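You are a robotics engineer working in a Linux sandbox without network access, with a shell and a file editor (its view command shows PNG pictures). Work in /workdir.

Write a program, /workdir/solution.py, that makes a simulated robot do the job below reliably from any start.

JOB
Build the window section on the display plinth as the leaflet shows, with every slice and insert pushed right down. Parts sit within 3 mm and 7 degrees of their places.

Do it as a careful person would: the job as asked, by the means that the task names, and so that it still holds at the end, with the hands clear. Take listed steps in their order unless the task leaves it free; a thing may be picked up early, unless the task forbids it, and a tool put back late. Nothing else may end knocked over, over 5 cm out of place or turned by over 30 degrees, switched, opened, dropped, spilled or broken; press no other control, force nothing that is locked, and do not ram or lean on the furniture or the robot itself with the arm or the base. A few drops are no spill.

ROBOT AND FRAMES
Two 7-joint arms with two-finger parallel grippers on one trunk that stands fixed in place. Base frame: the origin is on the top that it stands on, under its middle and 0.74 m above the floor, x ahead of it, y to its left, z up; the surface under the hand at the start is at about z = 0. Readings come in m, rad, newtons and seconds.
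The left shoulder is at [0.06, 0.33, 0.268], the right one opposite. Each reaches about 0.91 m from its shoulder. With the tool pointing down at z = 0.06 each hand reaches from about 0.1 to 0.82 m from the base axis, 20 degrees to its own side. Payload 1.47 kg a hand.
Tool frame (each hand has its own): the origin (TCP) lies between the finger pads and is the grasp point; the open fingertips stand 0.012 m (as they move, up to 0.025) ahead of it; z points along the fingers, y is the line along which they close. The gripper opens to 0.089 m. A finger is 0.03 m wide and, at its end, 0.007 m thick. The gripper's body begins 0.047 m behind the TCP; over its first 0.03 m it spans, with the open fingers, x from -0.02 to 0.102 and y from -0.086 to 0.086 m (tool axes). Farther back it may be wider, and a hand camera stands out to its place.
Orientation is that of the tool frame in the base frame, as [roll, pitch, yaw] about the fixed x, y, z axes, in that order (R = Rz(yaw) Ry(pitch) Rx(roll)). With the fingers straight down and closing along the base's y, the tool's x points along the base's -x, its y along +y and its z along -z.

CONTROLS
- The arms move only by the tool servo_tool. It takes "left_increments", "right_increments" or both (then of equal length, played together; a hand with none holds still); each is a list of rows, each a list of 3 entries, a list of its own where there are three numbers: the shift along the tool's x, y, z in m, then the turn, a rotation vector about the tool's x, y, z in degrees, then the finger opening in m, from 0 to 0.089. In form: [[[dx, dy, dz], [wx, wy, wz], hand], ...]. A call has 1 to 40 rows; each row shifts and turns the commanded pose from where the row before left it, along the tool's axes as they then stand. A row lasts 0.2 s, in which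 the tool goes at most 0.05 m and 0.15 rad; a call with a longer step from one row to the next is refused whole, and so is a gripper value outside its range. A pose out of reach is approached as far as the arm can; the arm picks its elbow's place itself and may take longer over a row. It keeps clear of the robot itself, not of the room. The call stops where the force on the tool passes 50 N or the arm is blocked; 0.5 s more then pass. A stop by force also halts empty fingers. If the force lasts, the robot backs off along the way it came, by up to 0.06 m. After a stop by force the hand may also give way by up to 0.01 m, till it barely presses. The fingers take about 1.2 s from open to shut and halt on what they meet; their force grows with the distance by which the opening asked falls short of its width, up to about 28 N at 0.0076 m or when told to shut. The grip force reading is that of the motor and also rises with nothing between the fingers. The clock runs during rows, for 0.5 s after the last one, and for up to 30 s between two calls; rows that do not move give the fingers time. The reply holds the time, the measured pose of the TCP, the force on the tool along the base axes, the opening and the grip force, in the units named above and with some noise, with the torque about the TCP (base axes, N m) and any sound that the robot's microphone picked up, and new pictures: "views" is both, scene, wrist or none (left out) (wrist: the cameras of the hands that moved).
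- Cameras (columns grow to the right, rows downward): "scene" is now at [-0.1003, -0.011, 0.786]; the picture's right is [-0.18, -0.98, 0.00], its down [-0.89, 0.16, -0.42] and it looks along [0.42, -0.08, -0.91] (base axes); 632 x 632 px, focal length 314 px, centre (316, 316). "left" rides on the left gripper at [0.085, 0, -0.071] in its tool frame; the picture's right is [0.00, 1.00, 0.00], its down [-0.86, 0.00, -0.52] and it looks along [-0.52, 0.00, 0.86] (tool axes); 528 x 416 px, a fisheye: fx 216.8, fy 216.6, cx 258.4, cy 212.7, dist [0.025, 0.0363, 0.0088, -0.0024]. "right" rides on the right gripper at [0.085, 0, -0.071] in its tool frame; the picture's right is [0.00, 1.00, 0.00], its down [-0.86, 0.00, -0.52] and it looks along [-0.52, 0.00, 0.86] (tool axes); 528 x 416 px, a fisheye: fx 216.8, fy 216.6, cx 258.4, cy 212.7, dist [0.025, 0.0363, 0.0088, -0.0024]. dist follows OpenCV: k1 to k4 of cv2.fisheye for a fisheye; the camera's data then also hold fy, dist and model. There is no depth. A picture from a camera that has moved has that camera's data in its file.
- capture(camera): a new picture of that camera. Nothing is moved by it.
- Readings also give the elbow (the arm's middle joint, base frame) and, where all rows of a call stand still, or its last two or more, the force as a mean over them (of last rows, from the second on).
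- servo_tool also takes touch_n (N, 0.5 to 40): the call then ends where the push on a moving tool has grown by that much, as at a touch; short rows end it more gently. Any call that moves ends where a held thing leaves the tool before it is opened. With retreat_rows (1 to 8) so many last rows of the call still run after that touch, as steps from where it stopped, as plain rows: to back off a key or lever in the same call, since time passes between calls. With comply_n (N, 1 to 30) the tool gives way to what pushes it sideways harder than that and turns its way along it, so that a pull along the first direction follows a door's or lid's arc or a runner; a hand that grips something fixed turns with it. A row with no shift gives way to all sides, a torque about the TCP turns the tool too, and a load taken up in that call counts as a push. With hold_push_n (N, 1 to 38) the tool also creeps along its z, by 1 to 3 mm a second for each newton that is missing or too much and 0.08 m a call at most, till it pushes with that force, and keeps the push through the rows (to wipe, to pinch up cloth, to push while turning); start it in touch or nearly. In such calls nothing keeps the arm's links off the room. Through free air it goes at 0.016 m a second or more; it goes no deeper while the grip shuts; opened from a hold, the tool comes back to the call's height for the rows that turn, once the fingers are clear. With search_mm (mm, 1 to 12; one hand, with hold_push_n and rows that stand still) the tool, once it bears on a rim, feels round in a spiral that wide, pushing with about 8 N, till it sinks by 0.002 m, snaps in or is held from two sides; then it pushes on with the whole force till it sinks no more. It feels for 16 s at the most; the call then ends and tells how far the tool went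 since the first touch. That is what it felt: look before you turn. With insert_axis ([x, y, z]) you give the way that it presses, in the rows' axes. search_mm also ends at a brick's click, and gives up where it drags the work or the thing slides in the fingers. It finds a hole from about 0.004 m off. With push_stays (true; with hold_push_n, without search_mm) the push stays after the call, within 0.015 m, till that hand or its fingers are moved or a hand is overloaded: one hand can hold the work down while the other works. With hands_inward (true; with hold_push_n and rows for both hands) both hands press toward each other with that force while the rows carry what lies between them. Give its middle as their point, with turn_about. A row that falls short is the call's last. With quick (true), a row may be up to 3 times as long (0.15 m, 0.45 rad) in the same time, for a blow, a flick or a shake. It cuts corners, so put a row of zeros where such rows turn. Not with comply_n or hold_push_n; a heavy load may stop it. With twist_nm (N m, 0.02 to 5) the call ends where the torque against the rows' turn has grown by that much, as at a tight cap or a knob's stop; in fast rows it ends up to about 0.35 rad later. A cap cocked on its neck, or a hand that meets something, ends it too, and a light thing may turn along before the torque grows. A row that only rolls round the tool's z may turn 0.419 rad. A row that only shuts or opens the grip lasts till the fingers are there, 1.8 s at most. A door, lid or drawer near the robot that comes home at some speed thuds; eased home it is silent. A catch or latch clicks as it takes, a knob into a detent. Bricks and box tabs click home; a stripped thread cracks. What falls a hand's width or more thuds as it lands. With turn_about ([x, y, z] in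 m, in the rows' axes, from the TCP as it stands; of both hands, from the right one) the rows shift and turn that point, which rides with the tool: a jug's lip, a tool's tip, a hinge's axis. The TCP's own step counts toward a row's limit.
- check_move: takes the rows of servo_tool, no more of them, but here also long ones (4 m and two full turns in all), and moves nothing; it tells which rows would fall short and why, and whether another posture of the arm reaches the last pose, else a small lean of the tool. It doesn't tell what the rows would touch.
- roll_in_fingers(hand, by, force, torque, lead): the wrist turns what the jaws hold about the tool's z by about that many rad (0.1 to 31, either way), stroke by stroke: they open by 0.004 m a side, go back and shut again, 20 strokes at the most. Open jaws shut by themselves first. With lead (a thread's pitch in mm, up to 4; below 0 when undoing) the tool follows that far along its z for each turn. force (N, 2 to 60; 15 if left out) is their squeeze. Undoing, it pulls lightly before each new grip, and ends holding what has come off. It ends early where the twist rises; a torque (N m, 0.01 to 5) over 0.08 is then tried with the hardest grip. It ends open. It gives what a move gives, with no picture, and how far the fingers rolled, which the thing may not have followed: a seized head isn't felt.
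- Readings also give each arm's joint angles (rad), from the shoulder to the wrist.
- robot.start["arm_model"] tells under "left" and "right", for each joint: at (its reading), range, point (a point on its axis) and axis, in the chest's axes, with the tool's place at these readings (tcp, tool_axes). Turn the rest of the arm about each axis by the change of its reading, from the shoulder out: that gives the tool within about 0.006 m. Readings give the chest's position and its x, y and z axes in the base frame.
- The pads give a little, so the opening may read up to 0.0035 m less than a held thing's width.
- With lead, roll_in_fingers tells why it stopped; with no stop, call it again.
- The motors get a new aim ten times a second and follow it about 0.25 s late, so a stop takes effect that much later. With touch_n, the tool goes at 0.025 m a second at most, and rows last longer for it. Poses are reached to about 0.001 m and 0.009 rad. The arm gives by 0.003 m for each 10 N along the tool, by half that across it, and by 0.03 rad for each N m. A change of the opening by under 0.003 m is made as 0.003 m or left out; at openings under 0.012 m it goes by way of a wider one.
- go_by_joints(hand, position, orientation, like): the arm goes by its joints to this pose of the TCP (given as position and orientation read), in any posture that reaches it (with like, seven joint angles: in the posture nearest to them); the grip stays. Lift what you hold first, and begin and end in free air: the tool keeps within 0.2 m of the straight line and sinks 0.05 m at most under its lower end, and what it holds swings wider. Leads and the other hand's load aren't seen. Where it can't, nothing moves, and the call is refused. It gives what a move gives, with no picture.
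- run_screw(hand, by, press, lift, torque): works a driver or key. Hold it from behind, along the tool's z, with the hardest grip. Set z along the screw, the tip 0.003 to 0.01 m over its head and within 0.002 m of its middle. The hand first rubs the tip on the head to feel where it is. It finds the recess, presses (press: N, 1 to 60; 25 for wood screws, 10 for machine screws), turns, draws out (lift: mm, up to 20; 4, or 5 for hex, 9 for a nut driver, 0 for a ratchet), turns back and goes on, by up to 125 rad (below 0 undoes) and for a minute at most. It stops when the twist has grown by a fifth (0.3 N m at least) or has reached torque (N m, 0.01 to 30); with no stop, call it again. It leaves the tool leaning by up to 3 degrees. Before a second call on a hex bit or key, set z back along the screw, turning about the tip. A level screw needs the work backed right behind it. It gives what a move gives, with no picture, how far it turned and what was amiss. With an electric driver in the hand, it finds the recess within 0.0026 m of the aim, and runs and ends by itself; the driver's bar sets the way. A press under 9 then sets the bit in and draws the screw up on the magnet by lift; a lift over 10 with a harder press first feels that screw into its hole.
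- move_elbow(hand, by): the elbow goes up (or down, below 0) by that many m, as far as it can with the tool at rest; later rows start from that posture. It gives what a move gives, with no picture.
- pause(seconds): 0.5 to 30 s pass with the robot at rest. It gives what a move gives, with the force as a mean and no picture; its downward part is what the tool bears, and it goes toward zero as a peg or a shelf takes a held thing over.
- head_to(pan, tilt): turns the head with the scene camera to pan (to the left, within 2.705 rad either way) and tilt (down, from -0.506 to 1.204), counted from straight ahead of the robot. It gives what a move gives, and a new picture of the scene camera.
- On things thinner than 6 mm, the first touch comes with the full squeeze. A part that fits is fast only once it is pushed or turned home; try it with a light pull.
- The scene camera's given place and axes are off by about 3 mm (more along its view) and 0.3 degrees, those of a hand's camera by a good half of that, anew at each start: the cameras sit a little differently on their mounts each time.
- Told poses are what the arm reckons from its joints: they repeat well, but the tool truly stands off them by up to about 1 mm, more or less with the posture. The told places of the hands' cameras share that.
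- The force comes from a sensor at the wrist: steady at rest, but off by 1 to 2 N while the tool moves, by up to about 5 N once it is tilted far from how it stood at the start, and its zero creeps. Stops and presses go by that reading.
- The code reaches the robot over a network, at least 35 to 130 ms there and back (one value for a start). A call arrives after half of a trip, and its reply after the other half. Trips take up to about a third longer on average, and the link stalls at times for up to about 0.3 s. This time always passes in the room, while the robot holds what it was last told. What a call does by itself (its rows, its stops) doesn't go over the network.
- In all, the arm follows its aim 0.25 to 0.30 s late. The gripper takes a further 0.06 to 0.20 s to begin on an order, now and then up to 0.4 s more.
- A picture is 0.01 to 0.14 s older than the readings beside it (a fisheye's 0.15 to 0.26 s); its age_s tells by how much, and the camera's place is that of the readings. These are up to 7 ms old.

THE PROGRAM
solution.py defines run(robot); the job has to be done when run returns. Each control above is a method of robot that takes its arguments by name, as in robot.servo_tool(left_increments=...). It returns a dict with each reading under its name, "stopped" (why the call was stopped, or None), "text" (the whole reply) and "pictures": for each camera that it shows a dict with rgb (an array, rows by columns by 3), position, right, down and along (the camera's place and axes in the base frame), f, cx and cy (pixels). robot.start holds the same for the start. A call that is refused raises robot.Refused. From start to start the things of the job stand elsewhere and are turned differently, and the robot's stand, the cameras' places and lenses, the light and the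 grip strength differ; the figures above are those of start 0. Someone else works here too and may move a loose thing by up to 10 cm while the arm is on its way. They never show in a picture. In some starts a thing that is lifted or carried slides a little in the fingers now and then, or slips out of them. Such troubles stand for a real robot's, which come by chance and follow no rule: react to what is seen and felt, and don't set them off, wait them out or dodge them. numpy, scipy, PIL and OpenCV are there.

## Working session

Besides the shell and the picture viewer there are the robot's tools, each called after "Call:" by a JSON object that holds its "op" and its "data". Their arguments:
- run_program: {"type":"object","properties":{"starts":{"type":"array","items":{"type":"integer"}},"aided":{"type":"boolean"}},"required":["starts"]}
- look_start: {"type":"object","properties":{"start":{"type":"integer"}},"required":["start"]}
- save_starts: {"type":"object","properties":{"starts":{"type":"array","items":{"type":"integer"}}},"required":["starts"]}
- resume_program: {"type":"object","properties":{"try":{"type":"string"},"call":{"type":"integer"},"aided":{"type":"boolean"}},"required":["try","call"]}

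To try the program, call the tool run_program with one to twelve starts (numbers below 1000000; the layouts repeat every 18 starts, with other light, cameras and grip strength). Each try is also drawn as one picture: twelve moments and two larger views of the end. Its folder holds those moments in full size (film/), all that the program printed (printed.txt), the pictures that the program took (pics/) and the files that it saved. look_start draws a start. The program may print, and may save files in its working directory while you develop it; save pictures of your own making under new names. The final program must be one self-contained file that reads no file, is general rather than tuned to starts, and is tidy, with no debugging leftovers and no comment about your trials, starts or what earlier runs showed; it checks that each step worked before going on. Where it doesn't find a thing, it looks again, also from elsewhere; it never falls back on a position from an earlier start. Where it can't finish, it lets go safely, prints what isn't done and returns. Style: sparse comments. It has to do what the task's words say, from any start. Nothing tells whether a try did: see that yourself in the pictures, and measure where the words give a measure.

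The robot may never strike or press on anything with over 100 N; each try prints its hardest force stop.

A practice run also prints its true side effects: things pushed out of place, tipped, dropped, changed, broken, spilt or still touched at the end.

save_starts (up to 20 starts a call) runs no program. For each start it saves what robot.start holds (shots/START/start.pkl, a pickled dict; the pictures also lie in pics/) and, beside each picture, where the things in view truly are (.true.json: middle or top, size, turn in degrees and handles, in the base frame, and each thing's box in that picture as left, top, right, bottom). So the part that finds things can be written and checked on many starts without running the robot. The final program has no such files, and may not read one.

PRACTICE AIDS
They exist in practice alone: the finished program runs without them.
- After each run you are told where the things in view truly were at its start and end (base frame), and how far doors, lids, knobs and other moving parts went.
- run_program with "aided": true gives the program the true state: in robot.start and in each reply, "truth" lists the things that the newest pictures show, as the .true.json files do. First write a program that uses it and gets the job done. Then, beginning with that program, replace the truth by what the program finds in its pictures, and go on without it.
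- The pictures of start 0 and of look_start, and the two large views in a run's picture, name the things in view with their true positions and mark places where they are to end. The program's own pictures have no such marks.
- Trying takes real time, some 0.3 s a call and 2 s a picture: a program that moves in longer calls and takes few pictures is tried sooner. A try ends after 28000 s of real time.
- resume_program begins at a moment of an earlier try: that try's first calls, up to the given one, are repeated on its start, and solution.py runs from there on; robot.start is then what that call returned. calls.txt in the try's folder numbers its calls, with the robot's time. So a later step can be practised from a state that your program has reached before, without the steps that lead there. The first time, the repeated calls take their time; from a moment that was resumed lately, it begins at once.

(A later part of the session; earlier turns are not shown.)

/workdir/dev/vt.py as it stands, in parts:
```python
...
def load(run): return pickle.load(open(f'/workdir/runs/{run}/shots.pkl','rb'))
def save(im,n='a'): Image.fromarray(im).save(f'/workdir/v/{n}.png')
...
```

```bash
cd /workdir/dev; ls -la; cat core.py
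```

```text
total 84
drwxr-xr-x 2 agent agent 4096 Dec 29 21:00 .
drwxr-xr-x 8 agent agent 4096 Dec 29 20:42 ..
-rw-r--r-- 1 agent agent  979 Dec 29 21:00 T.py
-rw-r--r-- 1 agent agent 4297 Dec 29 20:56 arm.py
-rw-r--r-- 1 agent agent 1980 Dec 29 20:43 base.py
-rw-r--r-- 1 agent agent 7716 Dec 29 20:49 bundle.py
-rw-r--r-- 1 agent agent 8971 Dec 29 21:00 core.py
-rw-r--r-- 1 agent agent 1191 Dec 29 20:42 ex1.py
-rw-r--r-- 1 agent agent 2190 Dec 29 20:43 ex2.py
-rw-r--r-- 1 agent agent 1753 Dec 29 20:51 ex3.py
-rw-r--r-- 1 agent agent 1073 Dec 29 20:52 ex4.py
-rw-r--r-- 1 agent agent 3340 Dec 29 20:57 ex5.py
-rw-r--r-- 1 agent agent 4002 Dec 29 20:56 parts.py
-rw-r--r-- 1 agent agent 1467 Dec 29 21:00 t1.py
-rw-r--r-- 1 agent agent 5823 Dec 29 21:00 vision.py
-rw-r--r-- 1 agent agent 1795 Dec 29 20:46 vt.py
import math

import cv2
import numpy as np
from scipy import ndimage
from scipy.spatial.transform import Rotation

MM = 1e-3
DEG = math.pi / 180
EX, EY, EZ = np.eye(3)


# ---------------------------------------------------------------- poses

def rot(vec):
    return Rotation.from_rotvec(np.asarray(vec, float)).as_matrix()


def rotvec(R):
    return Rotation.from_matrix(R).as_rotvec()


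def pose(p=(0, 0, 0), R=None):
    T = np.eye(4)
    T[:3, 3] = p
    if R is not None:
        T[:3, :3] = R
    return T


def flat(x, y, yaw=0.0, z=0.0):
    return pose((x, y, z), rot(EZ * yaw))


def inv(T):
    return pose(-T[:3, :3].T @ T[:3, 3], T[:3, :3].T)


def apply(T, P):
    return np.asarray(P, float) @ T[:3, :3].T + T[:3, 3]


def shifted(T, d):
    return pose(T[:3, 3] + d, T[:3, :3])


def yaw_of(T):
    return math.atan2(T[1, 0], T[0, 0])


def wrap(a, period=2 * math.pi):
    return (a + period / 2) % period - period / 2


def unit(v):
    return v / (np.linalg.norm(v, axis=-1, keepdims=True) + 1e-12)


def corners(box):
    return np.array([[x, y, z] for x in box[:, 0] for y in box[:, 1] for z in box[:, 2]])


def rectangle(x0, x1, y0, y1):
    return [(x0, y0), (x1, y0), (x1, y1), (x0, y1)]


# ---------------------------------------------------------------- shapes (sizes in mm)

RIM, OUTLINE = 0, 1


class Shape:
    """Edges to match in pictures and boxes that fill the thing, in its own frame (origin under its middle)."""

    def __init__(self, height, colour, turns=1):
        self.height, self.colour, self.turns = height * MM, colour, turns
        self.edges, self.boxes = [], []

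    def box(self, x0, x1, y0, y1, z0=0, z1=None):
        z1 = self.height / MM if z1 is None else z1
        self.boxes.append(np.array([[x0, y0, z0], [x1, y1, z1]]) * MM)
        return self

    def rim(self, polygon, z=None, hole=False, skip=()):
        """Anticlockwise border of a bright upward face."""
        z = self.height / MM if z is None else z
        P = np.array([(x, y, z) for x, y in polygon]) * MM
        for i, (a, b) in enumerate(zip(P, np.roll(P, -1, 0))):
            if i not in skip:
                self.edges.append((a, b, EZ, unit(np.cross(b - a, EZ)) * (-1 if hole else 1), RIM))
        return self

    def loft(self, rings, skip=(), top=True):
        """Outline edges of the solid through anticlockwise rings, given as (polygon, z) from the foot up."""
        L = [np.array([(x, y, z) for x, y in polygon]) * MM for polygon, z in rings]
        n = len(L[0])
        N = [unit(np.cross(np.roll(a, -1, 0) - a, b - a)) for a, b in zip(L, L[1:])]
        faces = [np.tile(-EZ, (n, 1))] + N + [np.tile(EZ, (n, 1))]
        for k, ring in enumerate(L):
            for i in range(n):
                if (top or k < len(N)) and (k > 0 or i not in skip):
                    self.edges.append((ring[i], ring[(i + 1) % n], faces[k][i], faces[k + 1][i], OUTLINE))
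                if k < len(N) and np.cross(N[k][i - 1], N[k][i])[2] > 0 and i not in skip and (i - 1) % n not in skip:
                    self.edges.append((ring[i], L[k + 1][i], N[k][i - 1], N[k][i], OUTLINE))
        return self

    def sample(self, spacing=1.5 * MM, margin=0.8 * MM, counts=None):
        rows = []
        self.counts = []
        for k, (a, b, n1, n2, kind) in enumerate(self.edges):
            length = np.linalg.norm(b - a)
            t = (b - a) / length
            n = max(1, int((length - 2 * margin) / spacing)) if counts is None else counts[k]
            self.counts.append(n)
            for s in margin + (np.arange(n) + 0.5) / n * (length - 2 * margin):
                rows.append([*(a + t * s), *t, *n1, *n2, kind, k])
        rows = np.array(rows)
        self.points, self.tangent, self.n1, self.n2 = (rows[:, 3 * i:3 * i + 3] for i in range(4))
        self.kind, self.edge = rows[:, 12].astype(int), rows[:, 13].astype(int)
        return self


# ---------------------------------------------------------------- pictures

def likeness(rgb, colour):
    """How much each pixel has the named colour, from 0 to 1."""
    r, g, b = np.moveaxis(rgb + 6.0, -1, 0)
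    if colour == 'red':
        m = (r / np.maximum(g, b) - 1.35) / 0.4
    elif colour == 'yellow':
        m = np.minimum((np.minimum(r, g) / b - 1.25) / 0.25, (g / r - 0.78) / 0.06)
    elif colour == 'green':
        m = (g / np.maximum(r, b) - 1.12) / 0.12
    elif colour == 'blue':
        m = (b / r - 1.3) / 0.35
    else:
        return np.ones_like(r)
    return np.clip(m, 0, 1)


class View:
    def __init__(self, picture, mount=None):
        self.rgb = picture['rgb'].astype(np.float32)
        axes = Rotation.from_matrix(np.column_stack([picture[k] for k in ('right', 'down', 'along')])).as_matrix()
        self.told = pose(picture['position'], axes)
        self.mount = np.eye(4) if mount is None else mount
        self.focal = np.array([picture['f'], picture.get('fy', picture['f'])])
        self.centre = np.array([picture['cx'], picture['cy']])
        self.dist = picture.get('dist')
        self.valid = np.pad(np.ones(np.subtract(self.rgb.shape[:2], 8), np.float32), 4)
        self.blockers = []

    @property
    def T(self):
        return self.told @ self.mount

    def project(self, P):
        c = apply(inv(self.T), P)
        if self.dist is None:
            return c[..., :2] / np.maximum(c[..., 2:], 1e-3) * self.focal + self.centre
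        r = np.hypot(c[..., 0], c[..., 1]) + 1e-12
        a = np.minimum(np.arctan2(r, c[..., 2]), 1.5)
        k, s = self.dist, a * a
        a = a * (1 + s * (k[0] + s * (k[1] + s * (k[2] + s * k[3]))))
        return c[..., :2] * (a / r)[..., None] * self.focal + self.centre

    def clear(self):
        """The pixels that show the room and not the hand."""
        mask = self.valid.copy()
        for T, boxes in self.blockers:
            for box in boxes:
                hull = cv2.convexHull(self.project(apply(T, corners(box))).round().astype(np.int32))
                cv2.fillConvexPoly(mask, hull, 0.0)
        return cv2.erode(mask, np.ones((5, 5)))

    def read(self, image, uv):
        return np.stack([ndimage.map_coordinates(c, [uv[..., 1], uv[..., 0]], order=1)
                         for c in np.moveaxis(np.atleast_3d(image), -1, 0)], -1)


def hidden(P, eye, T, boxes, grow):
    """Whether the boxes of a thing at T stand between the points and the eye."""
    Ti = inv(T)
    o = apply(Ti, P)
    d = apply(Ti, eye) - o
    d[np.abs(d) < 1e-9] = 1e-9
    out = np.zeros(len(P), bool)
    for lo, hi in boxes:
        a, b = (lo - grow - o) / d, (hi + grow - o) / d
        near, far = np.minimum(a, b).max(1), np.maximum(a, b).min(1)
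        out |= (near < far) & (far > 0.01) & (near < 1)
    return out


def measure(view, shape, T, reach, blockers=()):
    """For each visible model point: its place, px per m of shift, px to the edge seen, and that edge's weight."""
    R, eye = T[:3, :3], view.T[:3, 3]
    P = apply(T, shape.points)
    n1, n2 = shape.n1 @ R.T, shape.n2 @ R.T
    ray = unit(eye - P)
    f1, f2 = (n1 * ray).sum(1), (n2 * ray).sum(1)
    rim = shape.kind == RIM
    keep = np.where(rim, f1 > 0.1, f1 * f2 < 0)
    keep &= rim | ~hidden(P, eye, T, shape.boxes, -1.3 * MM)
    for Tb, boxes in [*view.blockers, *blockers]:
        keep &= ~hidden(P, eye, Tb, boxes, 0.5 * MM)
    uv = view.project(P)
    keep &= view.read(view.valid, uv)[:, 0] > 0.99
    index = np.flatnonzero(keep)
    P, uv, rim = P[index], uv[index], rim[index]
    J = np.stack([view.project(P + 1e-5 * e) - uv for e in np.eye(3)], -1) / 1e-5
    t = unit(np.einsum('nij,nj->ni', J, shape.tangent[index] @ R.T))
    n = t[:, ::-1] * [1, -1]
    outward = np.where(rim[:, None], n2[index], n1[index] + n2[index])
    n *= np.sign(np.einsum('ni,nij,nj->n', n, J, outward))[:, None]
    g = np.einsum('ni,nij->nj', n, J)

    s = np.arange(-math.ceil(reach) - 3, math.ceil(reach) + 3.1, 0.5)
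    line = uv[:, None] + n[:, None] * s[:, None]
    profile = sum(view.read(view.rgb, line + t[:, None] * k) for k in (-1, 0, 1)) / 3
    slope = ndimage.gaussian_filter1d(profile, 1.0, axis=1, order=1) * 2
    strength = np.where(rim[:, None], np.maximum(-slope.mean(2), 0), np.sqrt((slope ** 2).mean(2)))
    score = strength / (strength + 12)
    if shape.colour not in ('white', 'steel'):
        like = likeness(profile, shape.colour)
        inner, outer = np.roll(like, 3, 1), np.roll(like, -3, 1)
        score = score * np.where(rim[:, None], inner, np.clip(inner - outer, 0, 1))
    peak = (strength >= np.roll(strength, 1, 1)) & (strength > np.roll(strength, -1, 1)) & (np.abs(s) <= reach)
    score = np.where(peak & (strength > 2.5), score, 0)
    best = np.clip(np.argmax(score * np.exp(-0.7 * (s / reach) ** 2), 1), 1, len(s) - 2)
    rows = np.arange(len(P))
    a, b, c = (strength[rows, best + k] for k in (-1, 0, 1))
    d = s[best] + 0.25 * np.clip((a - c) / np.minimum(a - 2 * b + c, -1e-6), -1, 1)
    return index, P, g, d, score[rows, best]
```

```bash
cd /workdir/dev; cat parts.py vision.py
```

```text
# ---------------------------------------------------------------- the things of the job

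def profile(height, outer, holes, boxes, gaskets=()):
    shape = Shape(height, 'white').rim(outer).loft([(outer, 0), (outer, height)], skip=gaskets, top=False)
    for hole in holes:
        shape.rim(hole, hole=True)
    for box in boxes:
        shape.box(*box)
    return shape.sample()


def bar(width, depth, height, colour, bevel, wall=None):
    def ring(k):
        return rectangle(k - width / 2, width / 2 - k, k - depth / 2, depth / 2 - k)

    shape = Shape(height, colour, turns=4 if width == depth else 2)
    shape.loft([(ring(bevel), 0), (ring(0), 3), (ring(0), height - 3), (ring(bevel), height)])
    if wall:
        shape.rim(ring(wall), hole=True)
    return shape.box(-width / 2, width / 2, -depth / 2, depth / 2).sample()


def glazing_unit():
    outer = rectangle(-35, 35, -14, 14)
    shape = Shape(75, 'white').rim(rectangle(-35, 35, 10, 14)).rim(rectangle(-35, 35, -14, -10))
    shape.rim(rectangle(-30, -22, -10, 10), skip=(0, 2)).loft([(outer, 0), (outer, 75)], top=False)
    return shape.box(-35, 35, -14, 14).sample()


def plinth_pegs():
    shape = Shape(30, 'red')
    for x0, x1, y0, y1 in [(-103.25, -82.25, -35, -9), (-74.25, -27.25, -3, 9.5), (-12.2, 28.8, -17, -6.5),
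                           (36.6, 44.8, -67.45, -52.05), (77, 107.75, -42.45, -23.5)]:
        foot, top = rectangle(x0, x1, y0, y1), rectangle(x0 + 2.5, x1 - 2.5, y0 + 2.5, y1 - 2.5)
        shape.loft([(foot, 18), (foot, 26.2), (top, 30)]).rim(top).box(x0, x1, y0, y1, 18, 27)
    return shape.box(109.5, 115.5, -47, -19, 18, 31).sample()


SHAPES = {
    'cill': profile(
        40, [(-11.5, -64.5), (16.5, -64.5), (16.5, 5.5), (10.5, 5.5), (-0.6, 61.3), (-2.6, 64.5), (-16.4, 64.5),
             (-16.4, 60.4), (-11.5, 59.5)],
        [rectangle(-8.5, 13.5, -61.5, -45.5), rectangle(-8.5, 13.5, -43, -16), rectangle(-8.5, 13.5, -13.5, 2.5),
         [(-8.5, 5.5), (7.5, 5.5), (3, 28.5), (-8.5, 28.5)], [(-8.5, 31), (2.4, 31), (-2.8, 57.5), (-8.5, 57.5)]],
        [(-11.5, 16.5, -64.5, 5.5), (-11.5, 8, 5.5, 33), (-11.5, 2.5, 33, 64.5), (-16.5, -11.5, 59.5, 64.5)]),
    'frame': profile(
        50, [(-37, -35), (17, -35), (17, 21), (37, 21), (37, 27), (29, 35), (-37, 35)],
        [rectangle(-34, 14, 18.5, 32), rectangle(-34, -20.5, -16, 16), rectangle(-18, 14, -16, 16),
         rectangle(-34, 14, -32, -18.5), [(17, 24), (34, 24), (34, 26), (28, 32), (17, 32)]],
        [(-37, 17, -35, 35), (17, 35, 21, 33)], gaskets=(2,)),
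    'sash': profile(
        60, [(-39, -34), (23, -34), (23, 20), (43, 20), (43, 25), (34, 34), (-25, 34), (-25, -22), (-43, -22),
             (-43, -30)],
        [rectangle(-22, 20, 19.5, 31), rectangle(-22, 20, -16, 17), rectangle(-22, 20, -31, -18.5),
         rectangle(-39.4, -25, -31, -25), [(23, 23), (40, 23), (40, 24), (33, 31), (23, 31)]],
        [(-25, 23, -34, 34), (23, 41, 20, 32), (-42, -25, -34, -22)], gaskets=(2, 7)),
    'square steel': bar(31, 31, 74, 'steel', 1.2, wall=1.8),
    'wide steel': bar(41, 32, 84, 'steel', 1.2, wall=1.8),
    'yellow foam': bar(47, 12, 70, 'yellow', 1.4),
    'green foam': bar(41, 11.5, 80, 'green', 1.4),
    'glazing': glazing_unit(),
    'bridge': bar(5, 28, 94, 'blue', 1.5),
    'bead': profile(90, [(-10, -11.2), (5, -11.2), (10, -2.2), (10, 11.2), (-10, 11.2)],
                    [rectangle(-7, 2.1, -8.2, 8.2)], [(-10, 10, -11.2, 11.2)], gaskets=(3,)),
    'plinth': plinth_pegs(),
}
DECK = 18 * MM

# The leaflet's steps in order: what locates the part, and its place on that (mm).
SEATS = {
    'cill': ('plinth', -95.25, 7.5),
    'frame': ('plinth', -40.75, -22.0),
    'sash': ('plinth', 9.3, -37.0),
    'square steel': ('frame', -2.0, 0.0),
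    'wide steel': ('sash', -1.0, 0.5),
    'yellow foam': ('frame', -10.0, -25.25),
    'green foam': ('sash', -1.0, -24.75),
    'glazing': ('plinth', 74.0, -33.0),
    'bridge': ('plinth', 35.7, -33.0),
    'bead': ('plinth', 43.15, -59.75),
}


def weigh(d, w, reach):
    return w / (1 + (d / (0.35 * reach)) ** 2) ** 2 / 0.6 ** 2


def fit(views, shape, T, sigma, reaches=(5, 3, 2, 1.5), frame=None, blockers=()):
    """Pose near T that matches the pictures, with the share of edges seen there and their number.

    sigma is the doubt in T: three shifts and three turns along and about the axes of frame."""
    frame = pose(T[:3, 3]) if frame is None else frame
    A, pivot = frame[:3, :3], frame[:3, 3]
    prior, x, moved = 1 / np.asarray(sigma) ** 2, np.zeros(6), T
    for reach in reaches:
        _, P, g, d, w = (np.concatenate(k) for k in zip(*(measure(v, shape, moved, reach, blockers) for v in views)))
        if len(d) < 12:
            return T, 0.0, 0
        J = np.hstack([g @ A, np.cross(P - pivot - A @ x[:3], g) @ A])
        step = np.zeros(6)
        for scale in (2.0, 1.4, 1.0):
            W = weigh(d - J @ step, w, reach * scale)
            step = np.linalg.solve(J.T @ (J * W[:, None]) + np.diag(prior), J.T @ (W * d) - prior * x)
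        x += step
        moved = frame @ pose(x[:3], rot(x[3:])) @ inv(frame) @ T
    agree = np.minimum(w / 0.45, 1) * np.exp(-((d - J @ step) / 0.8) ** 2)
    return moved, float(agree.mean()), len(d)


def calibrate(views, T):
    """Fit the views' shared camera mount, in place, together with the plinth's pose."""
    mount, shape = views[0].mount, SHAPES['plinth']
    prior = 1 / np.array([3 * MM] * 3 + [0.3 * DEG] * 3 + [0.02, 0.02, 0.1 * MM, 0.02 * DEG, 0.02 * DEG, 0.1]) ** 2
    x = np.zeros(12)
    x[:6] = np.r_[mount[:3, 3], rotvec(mount[:3, :3])]
    for reach in (9, 7, 5, 3, 2, 1.5, 1.5):
        H, b = np.diag(prior), -prior * x
        for v in views:
            _, P, g, d, w = measure(v, shape, T, reach)
            W, C = weigh(d, w, reach), v.T
            J = np.hstack([-g @ C[:3, :3], -np.cross(P - C[:3, 3], g) @ C[:3, :3], g, np.cross(P - T[:3, 3], g)])
            H, b = H + J.T @ (J * W[:, None]), b + J.T @ (W * d)
        step = np.linalg.solve(H, b)
        x += step
        mount[:] = pose(x[:3], rot(x[3:6]))
        T = pose(T[:3, 3] + step[6:9], rot(step[9:]) @ T[:3, :3])
    return T


def plan_view(views, shape, z, lo, hi, cell):
    """What the pictures show in the level plane at z: gradients of brightness, or the shape's colour."""
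    X, Y = np.meshgrid(np.arange(lo[0], hi[0], cell), np.arange(lo[1], hi[1], cell))
    P = np.stack([X, Y, np.full_like(X, z)], -1)
    total, weight = 0, 0
    for v in views:
        uv = v.project(P).astype(np.float32)
        eye = v.T[:3, 3]
        w = cv2.remap(v.clear(), uv, None, cv2.INTER_LINEAR)
        w = w * ((eye[2] - z) / np.linalg.norm(P - eye, axis=-1) ** 3 * v.focal[0] ** 2).astype(np.float32)
        if shape.colour in ('white', 'steel'):
            image = cv2.GaussianBlur(cv2.remap(v.rgb.mean(2), uv, None, cv2.INTER_LINEAR), (0, 0), 0.7 * MM / cell)
            g = np.stack(np.gradient(image, cell / MM)[::-1], -1)
            value = g / np.sqrt((g ** 2).sum(-1, keepdims=True) + 5.0 ** 2)
        else:
            value = cv2.remap(likeness(v.rgb, shape.colour), uv, None, cv2.INTER_LINEAR)[..., None]
        total, weight = total + value * w[..., None], weight + w[..., None]
    return (total / (weight + 2e4)).astype(np.float32)


def stamp(shape, yaw, cell):
    """The pattern that plan_view shows of the shape turned by yaw."""
    R = rot(EZ * yaw)
    half = int(np.linalg.norm(shape.points[:, :2], axis=1).max() / cell) + 5
    if shape.colour in ('white', 'steel'):
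        top = shape.points[:, 2] > shape.height - 0.1 * MM
        inward = -np.where((shape.kind == RIM)[:, None], shape.n2, unit(shape.n1 * [1, 1, 0]))[top] @ R.T
        at = (shape.points[top] @ R.T)[:, :2] / cell + half
        out, corner = np.zeros((2 * half + 1, 2 * half + 1, 2), np.float32), np.floor(at).astype(int)
        for step in ((0, 0), (0, 1), (1, 0), (1, 1)):
            k = corner + step
            np.add.at(out, (k[:, 1], k[:, 0]), inward[:, :2] * np.prod(1 - np.abs(at - k), axis=1)[:, None])
        return out / int(top.sum())
    k = np.arange(-half, half + 1) * cell
    Q = np.stack(np.meshgrid(k, k), -1) @ R[:2, :2]
    gap = np.min([np.maximum(lo[:2] - Q, Q - hi[:2]).max(-1) for lo, hi in shape.boxes], 0)
    inside, around = gap < 0, (gap > 2 * MM) & (gap < 6 * MM)
    return (inside / inside.sum() - 0.8 * around / around.sum()).astype(np.float32)[..., None]


def candidates(views, shape, lo, hi, base=0.0, cell=1.5 * MM, count=4):
    """The likeliest upright poses of the shape in a rectangle of the bench, as (score, pose)."""
    radius = np.linalg.norm(shape.points[:, :2], axis=1).max()
    pad = (int(radius / cell) + 5) * cell
    field = plan_view(views, shape, base + shape.height, np.subtract(lo, pad), np.add(hi, pad), cell)
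    span = 2 * math.pi / shape.turns
    yaws = np.linspace(0, span, math.ceil(span / min(10 * DEG, 2.2 * cell / radius)), endpoint=False)
    best, turn = None, None
    for yaw in yaws:
        score = cv2.matchTemplate(field, stamp(shape, yaw, cell), cv2.TM_CCORR)
        if best is None:
            best, turn = score, np.zeros_like(score)
        turn[score > best] = yaw
        best = np.maximum(best, score)
    found = []
    for _ in range(count):
        i, j = np.unravel_index(np.argmax(best), best.shape)
        found.append((float(best[i, j]), flat(lo[0] + j * cell, lo[1] + i * cell, float(turn[i, j]), base)))
        cv2.circle(best, (int(j), int(i)), int(0.02 / cell), -1.0, -1)
    return found


def hand_view(picture, mount, tool, gap):
    view = View(picture, mount)
    rows, columns = np.indices(view.valid.shape)
    view.valid *= (np.hypot(columns - view.centre[0], rows - view.centre[1]) < 255) & (rows < view.centre[1] + 132)
    view.blockers.append((tool, finger_boxes(gap)))
    return view
```

```bash
cd /workdir/dev; cat arm.py ex5.py T.py t1.py vt.py
```

```text
# ---------------------------------------------------------------- the arms

DOWN = np.diag([-1.0, 1.0, -1.0])
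CAMERA = np.array([0.085, 0.0, -0.071])
WIDEST = 0.089


def tool_at(p, yaw=0.0, lean=0.0):
    """The tool pointing down; a positive lean lowers the camera's side."""
    return pose(p, rot(EZ * yaw) @ rot(-EY * lean) @ DOWN)


def heading(T):
    return math.atan2(-T[0, 1], T[1, 1])


def tip_ahead(gap):
    """The fingers swing on 55 mm links, so their tips advance as they close."""
    return math.sqrt(0.055 ** 2 - (gap / 2 - 0.009) ** 2) - 0.030


def finger_boxes(gap):
    tip, y = tip_ahead(gap), gap / 2
    boxes = []
    for x, y0, y1, z0, z1 in [(0.015, y, y + 0.008, tip - 0.032, tip), (0.016, y, y + 0.02, tip - 0.048, tip - 0.032),
                              (0.02, y, y + 0.042, -0.08, tip - 0.048)]:
        boxes += [np.array([[-x, y0, z0], [x, y1, z1]]), np.array([[-x, -y1, z0], [x, -y0, z1]])]
    return boxes


def legs(start, stops, shift, turn, ease=False):
    """Poses along stops given as (pose, unwrapped heading), at most shift and turn apart."""
    out = []
    for (A, a), (B, b) in zip([start, *stops], stops):
        Sa, Sb = rot(-EZ * a) @ A[:3, :3], rot(-EZ * b) @ B[:3, :3]
        swing, d = rotvec(Sa.T @ Sb), B[:3, 3] - A[:3, 3]
        n = max(1, math.ceil(np.linalg.norm(d) / shift), math.ceil((abs(b - a) + np.linalg.norm(swing)) / turn))
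        steps = np.array([0.5] + [1.0] * (n - 1) + [0.5]) if ease and n > 1 else np.ones(n)
        for s in np.cumsum(steps) / steps.sum():
            out.append(pose(A[:3, 3] + d * s, rot(EZ * (a + (b - a) * s)) @ Sa @ rot(swing * s)))
    return out


class Arm:
    def __init__(self, robot, side, state):
        self.robot, self.side, self.state = robot, side, state
        self.sign = 1 if side == 'left' else -1
        self.mount = np.eye(4)
        self.opening = self.gap
        self.aim = self.T
        self.turn = heading(self.aim)

    def reading(self, name):
        return self.state[f'{self.side}_{name}']

    @property
    def T(self):
        return pose(self.reading('position'), Rotation.from_euler('xyz', self.reading('orientation')).as_matrix())

    @property
    def gap(self):
        return self.reading('finger_gap')

    @property
    def force(self):
        return np.array(self.reading('contact_force'))

    def near(self, T):
        return T, self.turn + wrap(heading(T) - self.turn)

    def rows(self, poses, opening):
        rows = []
        for A, B in zip([self.aim, *poses], poses):
            step = inv(A) @ B
            rows.append([step[:3, 3].tolist(), (rotvec(step[:3, :3]) / DEG).tolist(), float(opening)])
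        return rows

    def reaches(self, stops):
        poses = legs((self.aim, self.turn), stops, 0.12, 0.6)
        if len(poses) > 40:
            poses = legs((self.aim, self.turn), stops, 0.5, 1.5)
        try:
            reply = self.robot.check_move(**{f'{self.side}_increments': self.rows(poses, self.opening)})
        except self.robot.Refused:
            return False
        self.why = reply['text']
        return 'short' not in reply['text']

    def send(self, poses, **options):
        reply = self.robot.servo_tool(**{f'{self.side}_increments': self.rows(poses, self.opening)},
                                      **{'views': 'none', **options})
        self.state.update(reply)
        for T in poses:
            self.turn += wrap(heading(T) - self.turn)
        self.aim = poses[-1]
        if reply['stopped'] or np.linalg.norm(self.T[:3, 3] - self.aim[:3, 3]) > 4 * MM:
            self.aim, self.turn = self.near(self.T)
            return False
        return True

    def follow(self, stops, speed=1.0, **options):
        poses = legs((self.aim, self.turn), stops, 0.045 * speed, 0.14 * min(1.0, 1.3 * speed), ease=True)
        return all(self.send(poses[k:k + 40], **options) for k in range(0, len(poses), 40))

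    def move(self, T, speed=1.0, **options):
        return self.follow([self.near(T)], speed, **options)

    def grip(self, opening):
        self.opening = float(np.clip(opening, 0, WIDEST))
        self.send([self.aim] * 2)

    def look(self):
        self.send([self.aim], views='wrist')
        self.picture = self.state['pictures'][self.side]
        return self.picture

import pickle
NAMES = {'cill': 'cill slice', 'frame': 'frame slice', 'sash': 'sash slice', 'square steel': 'square steel insert', 'wide steel': 'wide steel insert', 'yellow foam': 'yellow foam insert', 'green foam': 'green foam insert', 'glazing': 'glazing slice', 'bridge': 'blue glazing bridge', 'bead': 'bead slice', 'plinth': 'display plinth'}
def run(robot):
    state = dict(robot.start)
    arms = {s: Arm(robot, s, state) for s in ('left', 'right')}
    shots = []; truth = {t['name']: t for t in robot.start['truth']}
    def shot(a, tag):
        pic = a.look()
        shots.append(dict(tag=tag, hand=a.side, pic=pic, state={k: v for k, v in state.items() if k != 'pictures'}))
        truth.update({t['name']: t for t in state['truth']})
    def park(a):
        up = shifted(a.aim, [0, 0, max(0, 0.32 - a.aim[2, 3])])
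        ok = a.follow([a.near(up), (tool_at((0.28, a.sign * 0.56, 0.34), a.sign * 45 * DEG), a.sign * 45 * DEG)])
        if not ok: print('park', a.side, state['stopped'])
    for a in arms.values(): park(a)
    r = robot.head_to(pan=0.0, tilt=1.1); state.update(r)
    truth.update({t['name']: t for t in state['truth']})
    shots.append(dict(tag='scene', hand=None, pic=r['pictures']['scene']))
    Tt = lambda n: flat(*truth[NAMES[n]]['centre'][:2], truth[NAMES[n]]['yaw'] * DEG, truth[NAMES[n]]['foot_top_z'][0])
    for a in arms.values():
        for x, y, z, yaw in [(0.28, 0.52, 0.26, 45), (0.44, 0.40, 0.29, 0), (0.42, 0.18, 0.29, 0), (0.24, 0.13, 0.26, 0)]:
            yaw *= a.sign * DEG
            if not a.follow([(tool_at((x, a.sign * y, z), yaw), yaw)]): print('survey', a.side, x, y, state['stopped'], a.T[:3, 3])
            shot(a, 'survey')
        P = Tt('plinth')
        for yaw in (0, 90, 180):
            yaw *= a.sign * DEG
            p = apply(P, (0, -0.03, 0.125)) + rot(EZ * yaw) @ EX * 0.04
            st = [(tool_at(p, yaw), yaw)]
            if not a.reaches(st): print('calib', a.side, yaw, a.why); continue
            a.follow(st)
            shot(a, 'calib')
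        a.move(shifted(a.aim, [0, 0, 0.1]))
        a.follow([(tool_at((0.33, a.sign * 0.15, 0.25), a.sign * 90 * DEG), a.sign * 90 * DEG)])
        grips = {'cill': (2.5, -13, 0), 'frame': (-10, 0, 90), 'sash': (1, 0, 90), 'bead': (0, 0, 0), 'glazing': (-5, 0, 90), 'wide steel': (0, 0, 90), 'square steel': (0, 0, 90)}
        for n, (gx, gy, ga) in grips.items():
            T = Tt(n); p = apply(T, (gx * MM, gy * MM, SHAPES[n].height + 0.004))
            near = min(np.hypot(p[0] - 0.06, abs(p[1]) - 0.33), np.hypot(p[0], p[1]))
            if True: continue
            out = []
            for flip in (0, 180):
                y = yaw_of(T) + (90 + ga + flip) * DEG
                y = a.sign * 2.7 + wrap(y - a.sign * 2.7)
                s = ''
                for lean in (-45, -30, -15, 0, 15, 30, 45):
                    G = tool_at(p, y, lean * DEG)
                    via = tool_at((0.33, p[1], 0.22), y, lean * DEG)
                    ok = a.reaches([(via, y), (shifted(G, [0, 0, 0.1]), y), (G, y)])
                    s += '#' if ok else ('.' if 'no clear posture' in a.why else 'o')
                out.append(f'{y / DEG:5.0f} {s}')
            print(a.side[0], n[:5].ljust(5), np.round(p[:2], 2), round(near, 3), *out)
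        park(a)
    pickle.dump(shots, open('shots.pkl', 'wb'))
import sys,time,pickle,glob
for f in ['core','parts','vision','arm']: exec(open(f'/workdir/dev/{f}.py').read())
import vt
np.set_printoptions(precision=2,suppress=True,linewidth=200)
NAMES = {'cill': 'cill slice', 'frame': 'frame slice', 'sash': 'sash slice', 'square steel': 'square steel insert', 'wide steel': 'wide steel insert', 'yellow foam': 'yellow foam insert', 'green foam': 'green foam insert', 'glazing': 'glazing slice', 'bridge': 'blue glazing bridge', 'bead': 'bead slice', 'plinth': 'display plinth'}
def tpose(st,n):
    t=vt.truth(st)[NAMES.get(n,n)]; return flat(*t['centre'][:2],t['yaw']*DEG,t['foot_top_z'][0])
def mkview(s,mounts):
    if not s['hand']: return View(s['pic'])
    h=s['hand']; st=s['state']
    return hand_view(s['pic'],mounts[h],pose(st[h+'_position'],Rotation.from_euler('xyz',st[h+'_orientation']).as_matrix()),st[h+'_finger_gap'])
def err(T,Q,turns=1): return np.r_[(T[:2,3]-Q[:2,3])*1e3, wrap(yaw_of(T)-yaw_of(Q),2*math.pi/turns)/DEG]
exec(open('T.py').read())
for run in sorted(glob.glob('../runs/00[67]_*')):
    st=int(run.split('start')[1]); S=pickle.load(open(run+'/shots.pkl','rb'))
    mounts={'left':np.eye(4),'right':np.eye(4)}
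    V=[mkview(s,mounts) for s in S]
    t0=time.time()
    c=candidates(V[:1],SHAPES['plinth'],(0.05,-0.35),(0.55,0.35),cell=3*MM,count=1)[0]
    out=f'{st} plinth {c[0]:.2f} {err(c[1],tpose(st,"plinth"))}'
    for h in mounts:
        vs=[v for v,s in zip(V,S) if s['hand']==h and s['tag']=='calib']
        if not vs: continue
        c2=candidates(vs,SHAPES['plinth'],c[1][:2,3]-.03,c[1][:2,3]+.03,count=1)[0]
        P=calibrate(vs,c2[1]); out+=f' | {h[0]} {err(P,tpose(st,"plinth"))} m {mounts[h][:3,3]*1e3} q {fit(vs,SHAPES["plinth"],P,[1e-6]*6,(1.5,))[1]:.2f}'
    print(out)
    sv=[v for v,s in zip(V,S) if s['tag']=='survey']
    out=''
    for n in SEATS:
        sh=SHAPES[n]; base=0.005 if sh.colour in('yellow','green','blue') else 0
        C=candidates(sv,sh,(0.02,-0.65),(0.7,0.6),base)
        Q=tpose(st,n); txt=''
        for sc,T in C[:3]:
            vs=[v for v in sv if np.linalg.norm(v.T[:3,3]-T[:3,3])<0.5] or sv
            T2,q,k=fit(vs,sh,T,[5*MM,5*MM,1e-4,1e-3,1e-3,.1],(3,2,1.5))
            e=err(T2,Q,sh.turns); ok=np.hypot(*e[:2])<6
            txt+=f' {sc:.2f}/{q:.2f}'+(('*' if abs(e[2])<5 else '?') if ok else '')
        out+=f'{n[:4]}:{txt} '
        if n=='wide steel': out+='\n   '
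    print('  ',out,round(time.time()-t0))
import numpy as np, cv2, pickle, math, json
from PIL import Image
def proj(pic,P):
    d=np.asarray(P,float)-pic['position']
    x=d@pic['right'];y=d@pic['down'];z=d@pic['along']
    if 'dist' in pic:
        r=np.hypot(x,y)+1e-12; t=np.arctan2(r,z);k=pic['dist'];t2=t*t
        td=t*(1+t2*(k[0]+t2*(k[1]+t2*(k[2]+t2*k[3]))))
        return np.stack([pic['f']*td*x/r+pic['cx'],pic['fy']*td*y/r+pic['cy']],-1)
    return np.stack([pic['f']*x/z+pic['cx'],pic['f']*y/z+pic['cy']],-1)
def rect(pic,o,ex,ey,w,h,res,interp=cv2.INTER_CUBIC):
    u=(np.arange(int(w/res))+.5)*res-w/2; v=(np.arange(int(h/res))+.5)*res-h/2
    P=np.asarray(o)+u[None,:,None]*np.asarray(ex)+v[:,None,None]*np.asarray(ey)
    m=proj(pic,P).astype(np.float32)
    return cv2.remap(pic['rgb'],m[...,0],m[...,1],interp)
def load(run): return pickle.load(open(f'/workdir/runs/{run}/shots.pkl','rb'))
def save(im,n='a'): Image.fromarray(im).save(f'/workdir/v/{n}.png')
def truth(start):
    T={}
    for c in ['scene','left','right']:
        for t in json.load(open(f'/workdir/shots/{start%18}/pics/000_{c}.true.json'))['things']: T[t['name']]=t
    return T
def grid(im,w,h,res,step=10):
    im=im.copy()
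    for k in range(-20,21):
        x=int(round((k*step*1e-3+w/2)/res)); y=int(round((h/2-k*step*1e-3)/res))
        if 0<=x<im.shape[1]:
            im[::3,x]=(0,255,255); cv2.putText(im,str(k*step),(x+2,12),0,0.45,(255,255,0),1)
        if 0<=y<im.shape[0]:
            im[y,::3]=(0,255,255); cv2.putText(im,str(k*step),(2,y-2),0,0.45,(255,255,0),1)
    return im
def topview(pic,t,w,h,res,z=None,dyaw=0):
    a=math.radians(t['yaw']+dyaw); ex=np.array([math.cos(a),math.sin(a),0]); ey=np.array([-math.sin(a),math.cos(a),0])
    return rect(pic,[*t['centre'][:2],t['foot_top_z'][1] if z is None else z],ex,-ey,w,h,res)
```

View /workdir/start0/pics/000_scene.png

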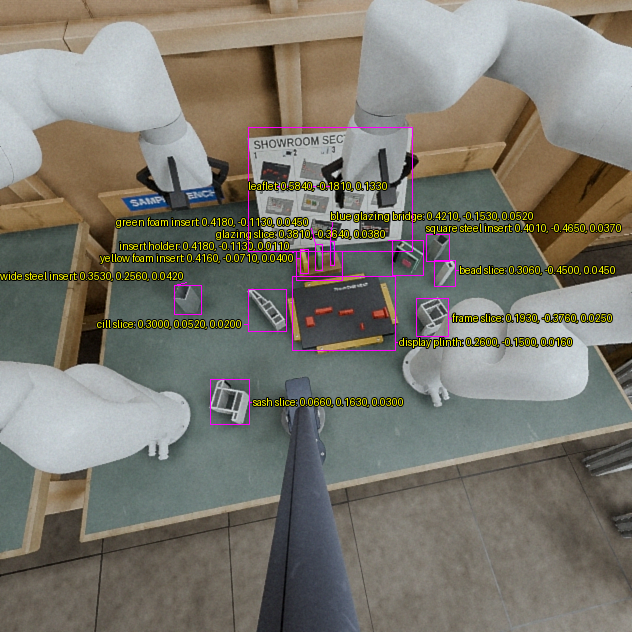

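```bash
cd /workdir; ls runs; ls runs/002_start0 runs/002_start0/pics runs/007_start18 runs/007_start18/pics; ls v; python -c "
import json
for t in json.load(open('shots/0/pics/000_scene.true.json'))['things']: print(t)"
```

```text
002_start0
003_start1
004_start2
005_start1
006_start14
006_start2
007_start18
007_start21
007_start23
007_start26
007_start29
007_start30
007_start31
007_start33
runs/002_start0:
calls.txt
film
film.png
pics
printed.txt
shots.pkl
solution.py

runs/002_start0/pics:
000_left.json
000_left.png
000_right.json
000_right.png
000_scene.json
000_scene.png
005_right.json
005_right.png
008_right.json
008_right.png
012_right.json
012_right.png
015_right.json
015_right.png
019_right.json
019_right.png
022_right.json
022_right.png
027_right.json
027_right.png
030_right.json
030_right.png
034_right.json
034_right.png

runs/007_start18:
calls.txt
film
film.png
pics
printed.txt
shots.pkl
solution.py

runs/007_start18/pics:
000_left.json
000_left.png
000_right.json
000_right.png
000_scene.json
000_scene.png
004_scene.json
004_scene.png
006_left.json
006_left.png
008_left.json
008_left.png
011_left.json
011_left.png
013_left.json
013_left.png
017_left.json
017_left.png
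021_left.json
021_left.png
024_left.json
024_left.png
031_right.json
031_right.png
033_right.json
033_right.png
036_right.json
036_right.png
038_right.json
038_right.png
042_right.json
042_right.png
046_right.json
046_right.png
049_right.json
049_right.png
a.png
b.png
m0.png
m1.png
{'name': 'cill slice', 'centre': [0.3, 0.052, 0.02], 'size': [0.033, 0.129, 0.04], 'yaw': -63.0, 'tilt': 0, 'foot_top_z': [0.0, 0.04], 'box': [248, 289, 286, 331]}
{'name': 'frame slice', 'centre': [0.193, -0.376, 0.025], 'size': [0.074, 0.07, 0.05], 'yaw': 104.0, 'tilt': 0, 'foot_top_z': [0.0, 0.05], 'box': [416, 298, 448, 336]}
{'name': 'sash slice', 'centre': [0.066, 0.163, 0.03], 'size': [0.086, 0.068, 0.06], 'yaw': -20.0, 'tilt': 0, 'foot_top_z': [0.0, 0.06], 'box': [210, 379, 249, 424]}
{'name': 'bead slice', 'centre': [0.306, -0.45, 0.045], 'size': [0.02, 0.022, 0.09], 'yaw': -81.0, 'tilt': 0, 'foot_top_z': [0.0, 0.09], 'box': [434, 260, 455, 286]}
{'name': 'glazing slice', 'centre': [0.381, -0.364, 0.038], 'size': [0.07, 0.028, 0.075], 'yaw': -142.0, 'tilt': 0, 'foot_top_z': [0.0, 0.075], 'box': [392, 240, 423, 275]}
{'name': 'square steel insert', 'centre': [0.401, -0.465, 0.037], 'size': [0.031, 0.031, 0.074], 'yaw': 31.0, 'tilt': 0, 'foot_top_z': [0.0, 0.074], 'box': [426, 234, 449, 261]}
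{'name': 'wide steel insert', 'centre': [0.353, 0.256, 0.042], 'size': [0.041, 0.032, 0.084], 'yaw': -18.0, 'tilt': 0, 'foot_top_z': [0.0, 0.084], 'box': [174, 285, 201, 314]}
{'name': 'yellow foam insert', 'centre': [0.416, -0.071, 0.04], 'size': [0.047, 0.012, 0.07], 'yaw': 3.0, 'tilt': 0, 'foot_top_z': [0.005, 0.075], 'box': [300, 249, 308, 273]}
{'name': 'green foam insert', 'centre': [0.418, -0.113, 0.045], 'size': [0.041, 0.012, 0.08], 'yaw': 3.0, 'tilt': 0, 'foot_top_z': [0.005, 0.085], 'box': [315, 244, 322, 270]}
{'name': 'blue glazing bridge', 'centre': [0.421, -0.153, 0.052], 'size': [0.005, 0.028, 0.094], 'yaw': -87.0, 'tilt': 3, 'foot_top_z': [0.005, 0.099], 'box': [330, 241, 334, 265]}
{'name': 'display plinth', 'centre': [0.26, -0.15, 0.016], 'size': [0.25, 0.18, 0.031], 'yaw': -90.0, 'tilt': 0, 'foot_top_z': [0.0, 0.031], 'box': [292, 276, 395, 350]}
{'name': 'insert holder', 'centre': [0.418, -0.113, 0.011], 'size': [0.124, 0.062, 0.022], 'yaw': -87.0, 'tilt': 0, 'foot_top_z': [0.0, 0.022], 'box': [296, 251, 342, 280]}
{'name': 'leaflet', 'centre': [0.584, -0.181, 0.133], 'size': [0.42, 0.193, 0.265], 'yaw': -94.0, 'tilt': 0, 'foot_top_z': [0.0, 0.265], 'box': [248, 127, 412, 251]}
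```

```bash
cd /workdir; python -c "
from PIL import Image
ims=[Image.open(f'runs/002_start0/pics/{n}_right.png') for n in ['005','008','012','015']]
W=Image.new('RGB',(1056,832))
for i,im in enumerate(ims): W.paste(im,((i%2)*528,(i//2)*416))
W.save('v/a.png')"
```

```text
(no output)
```

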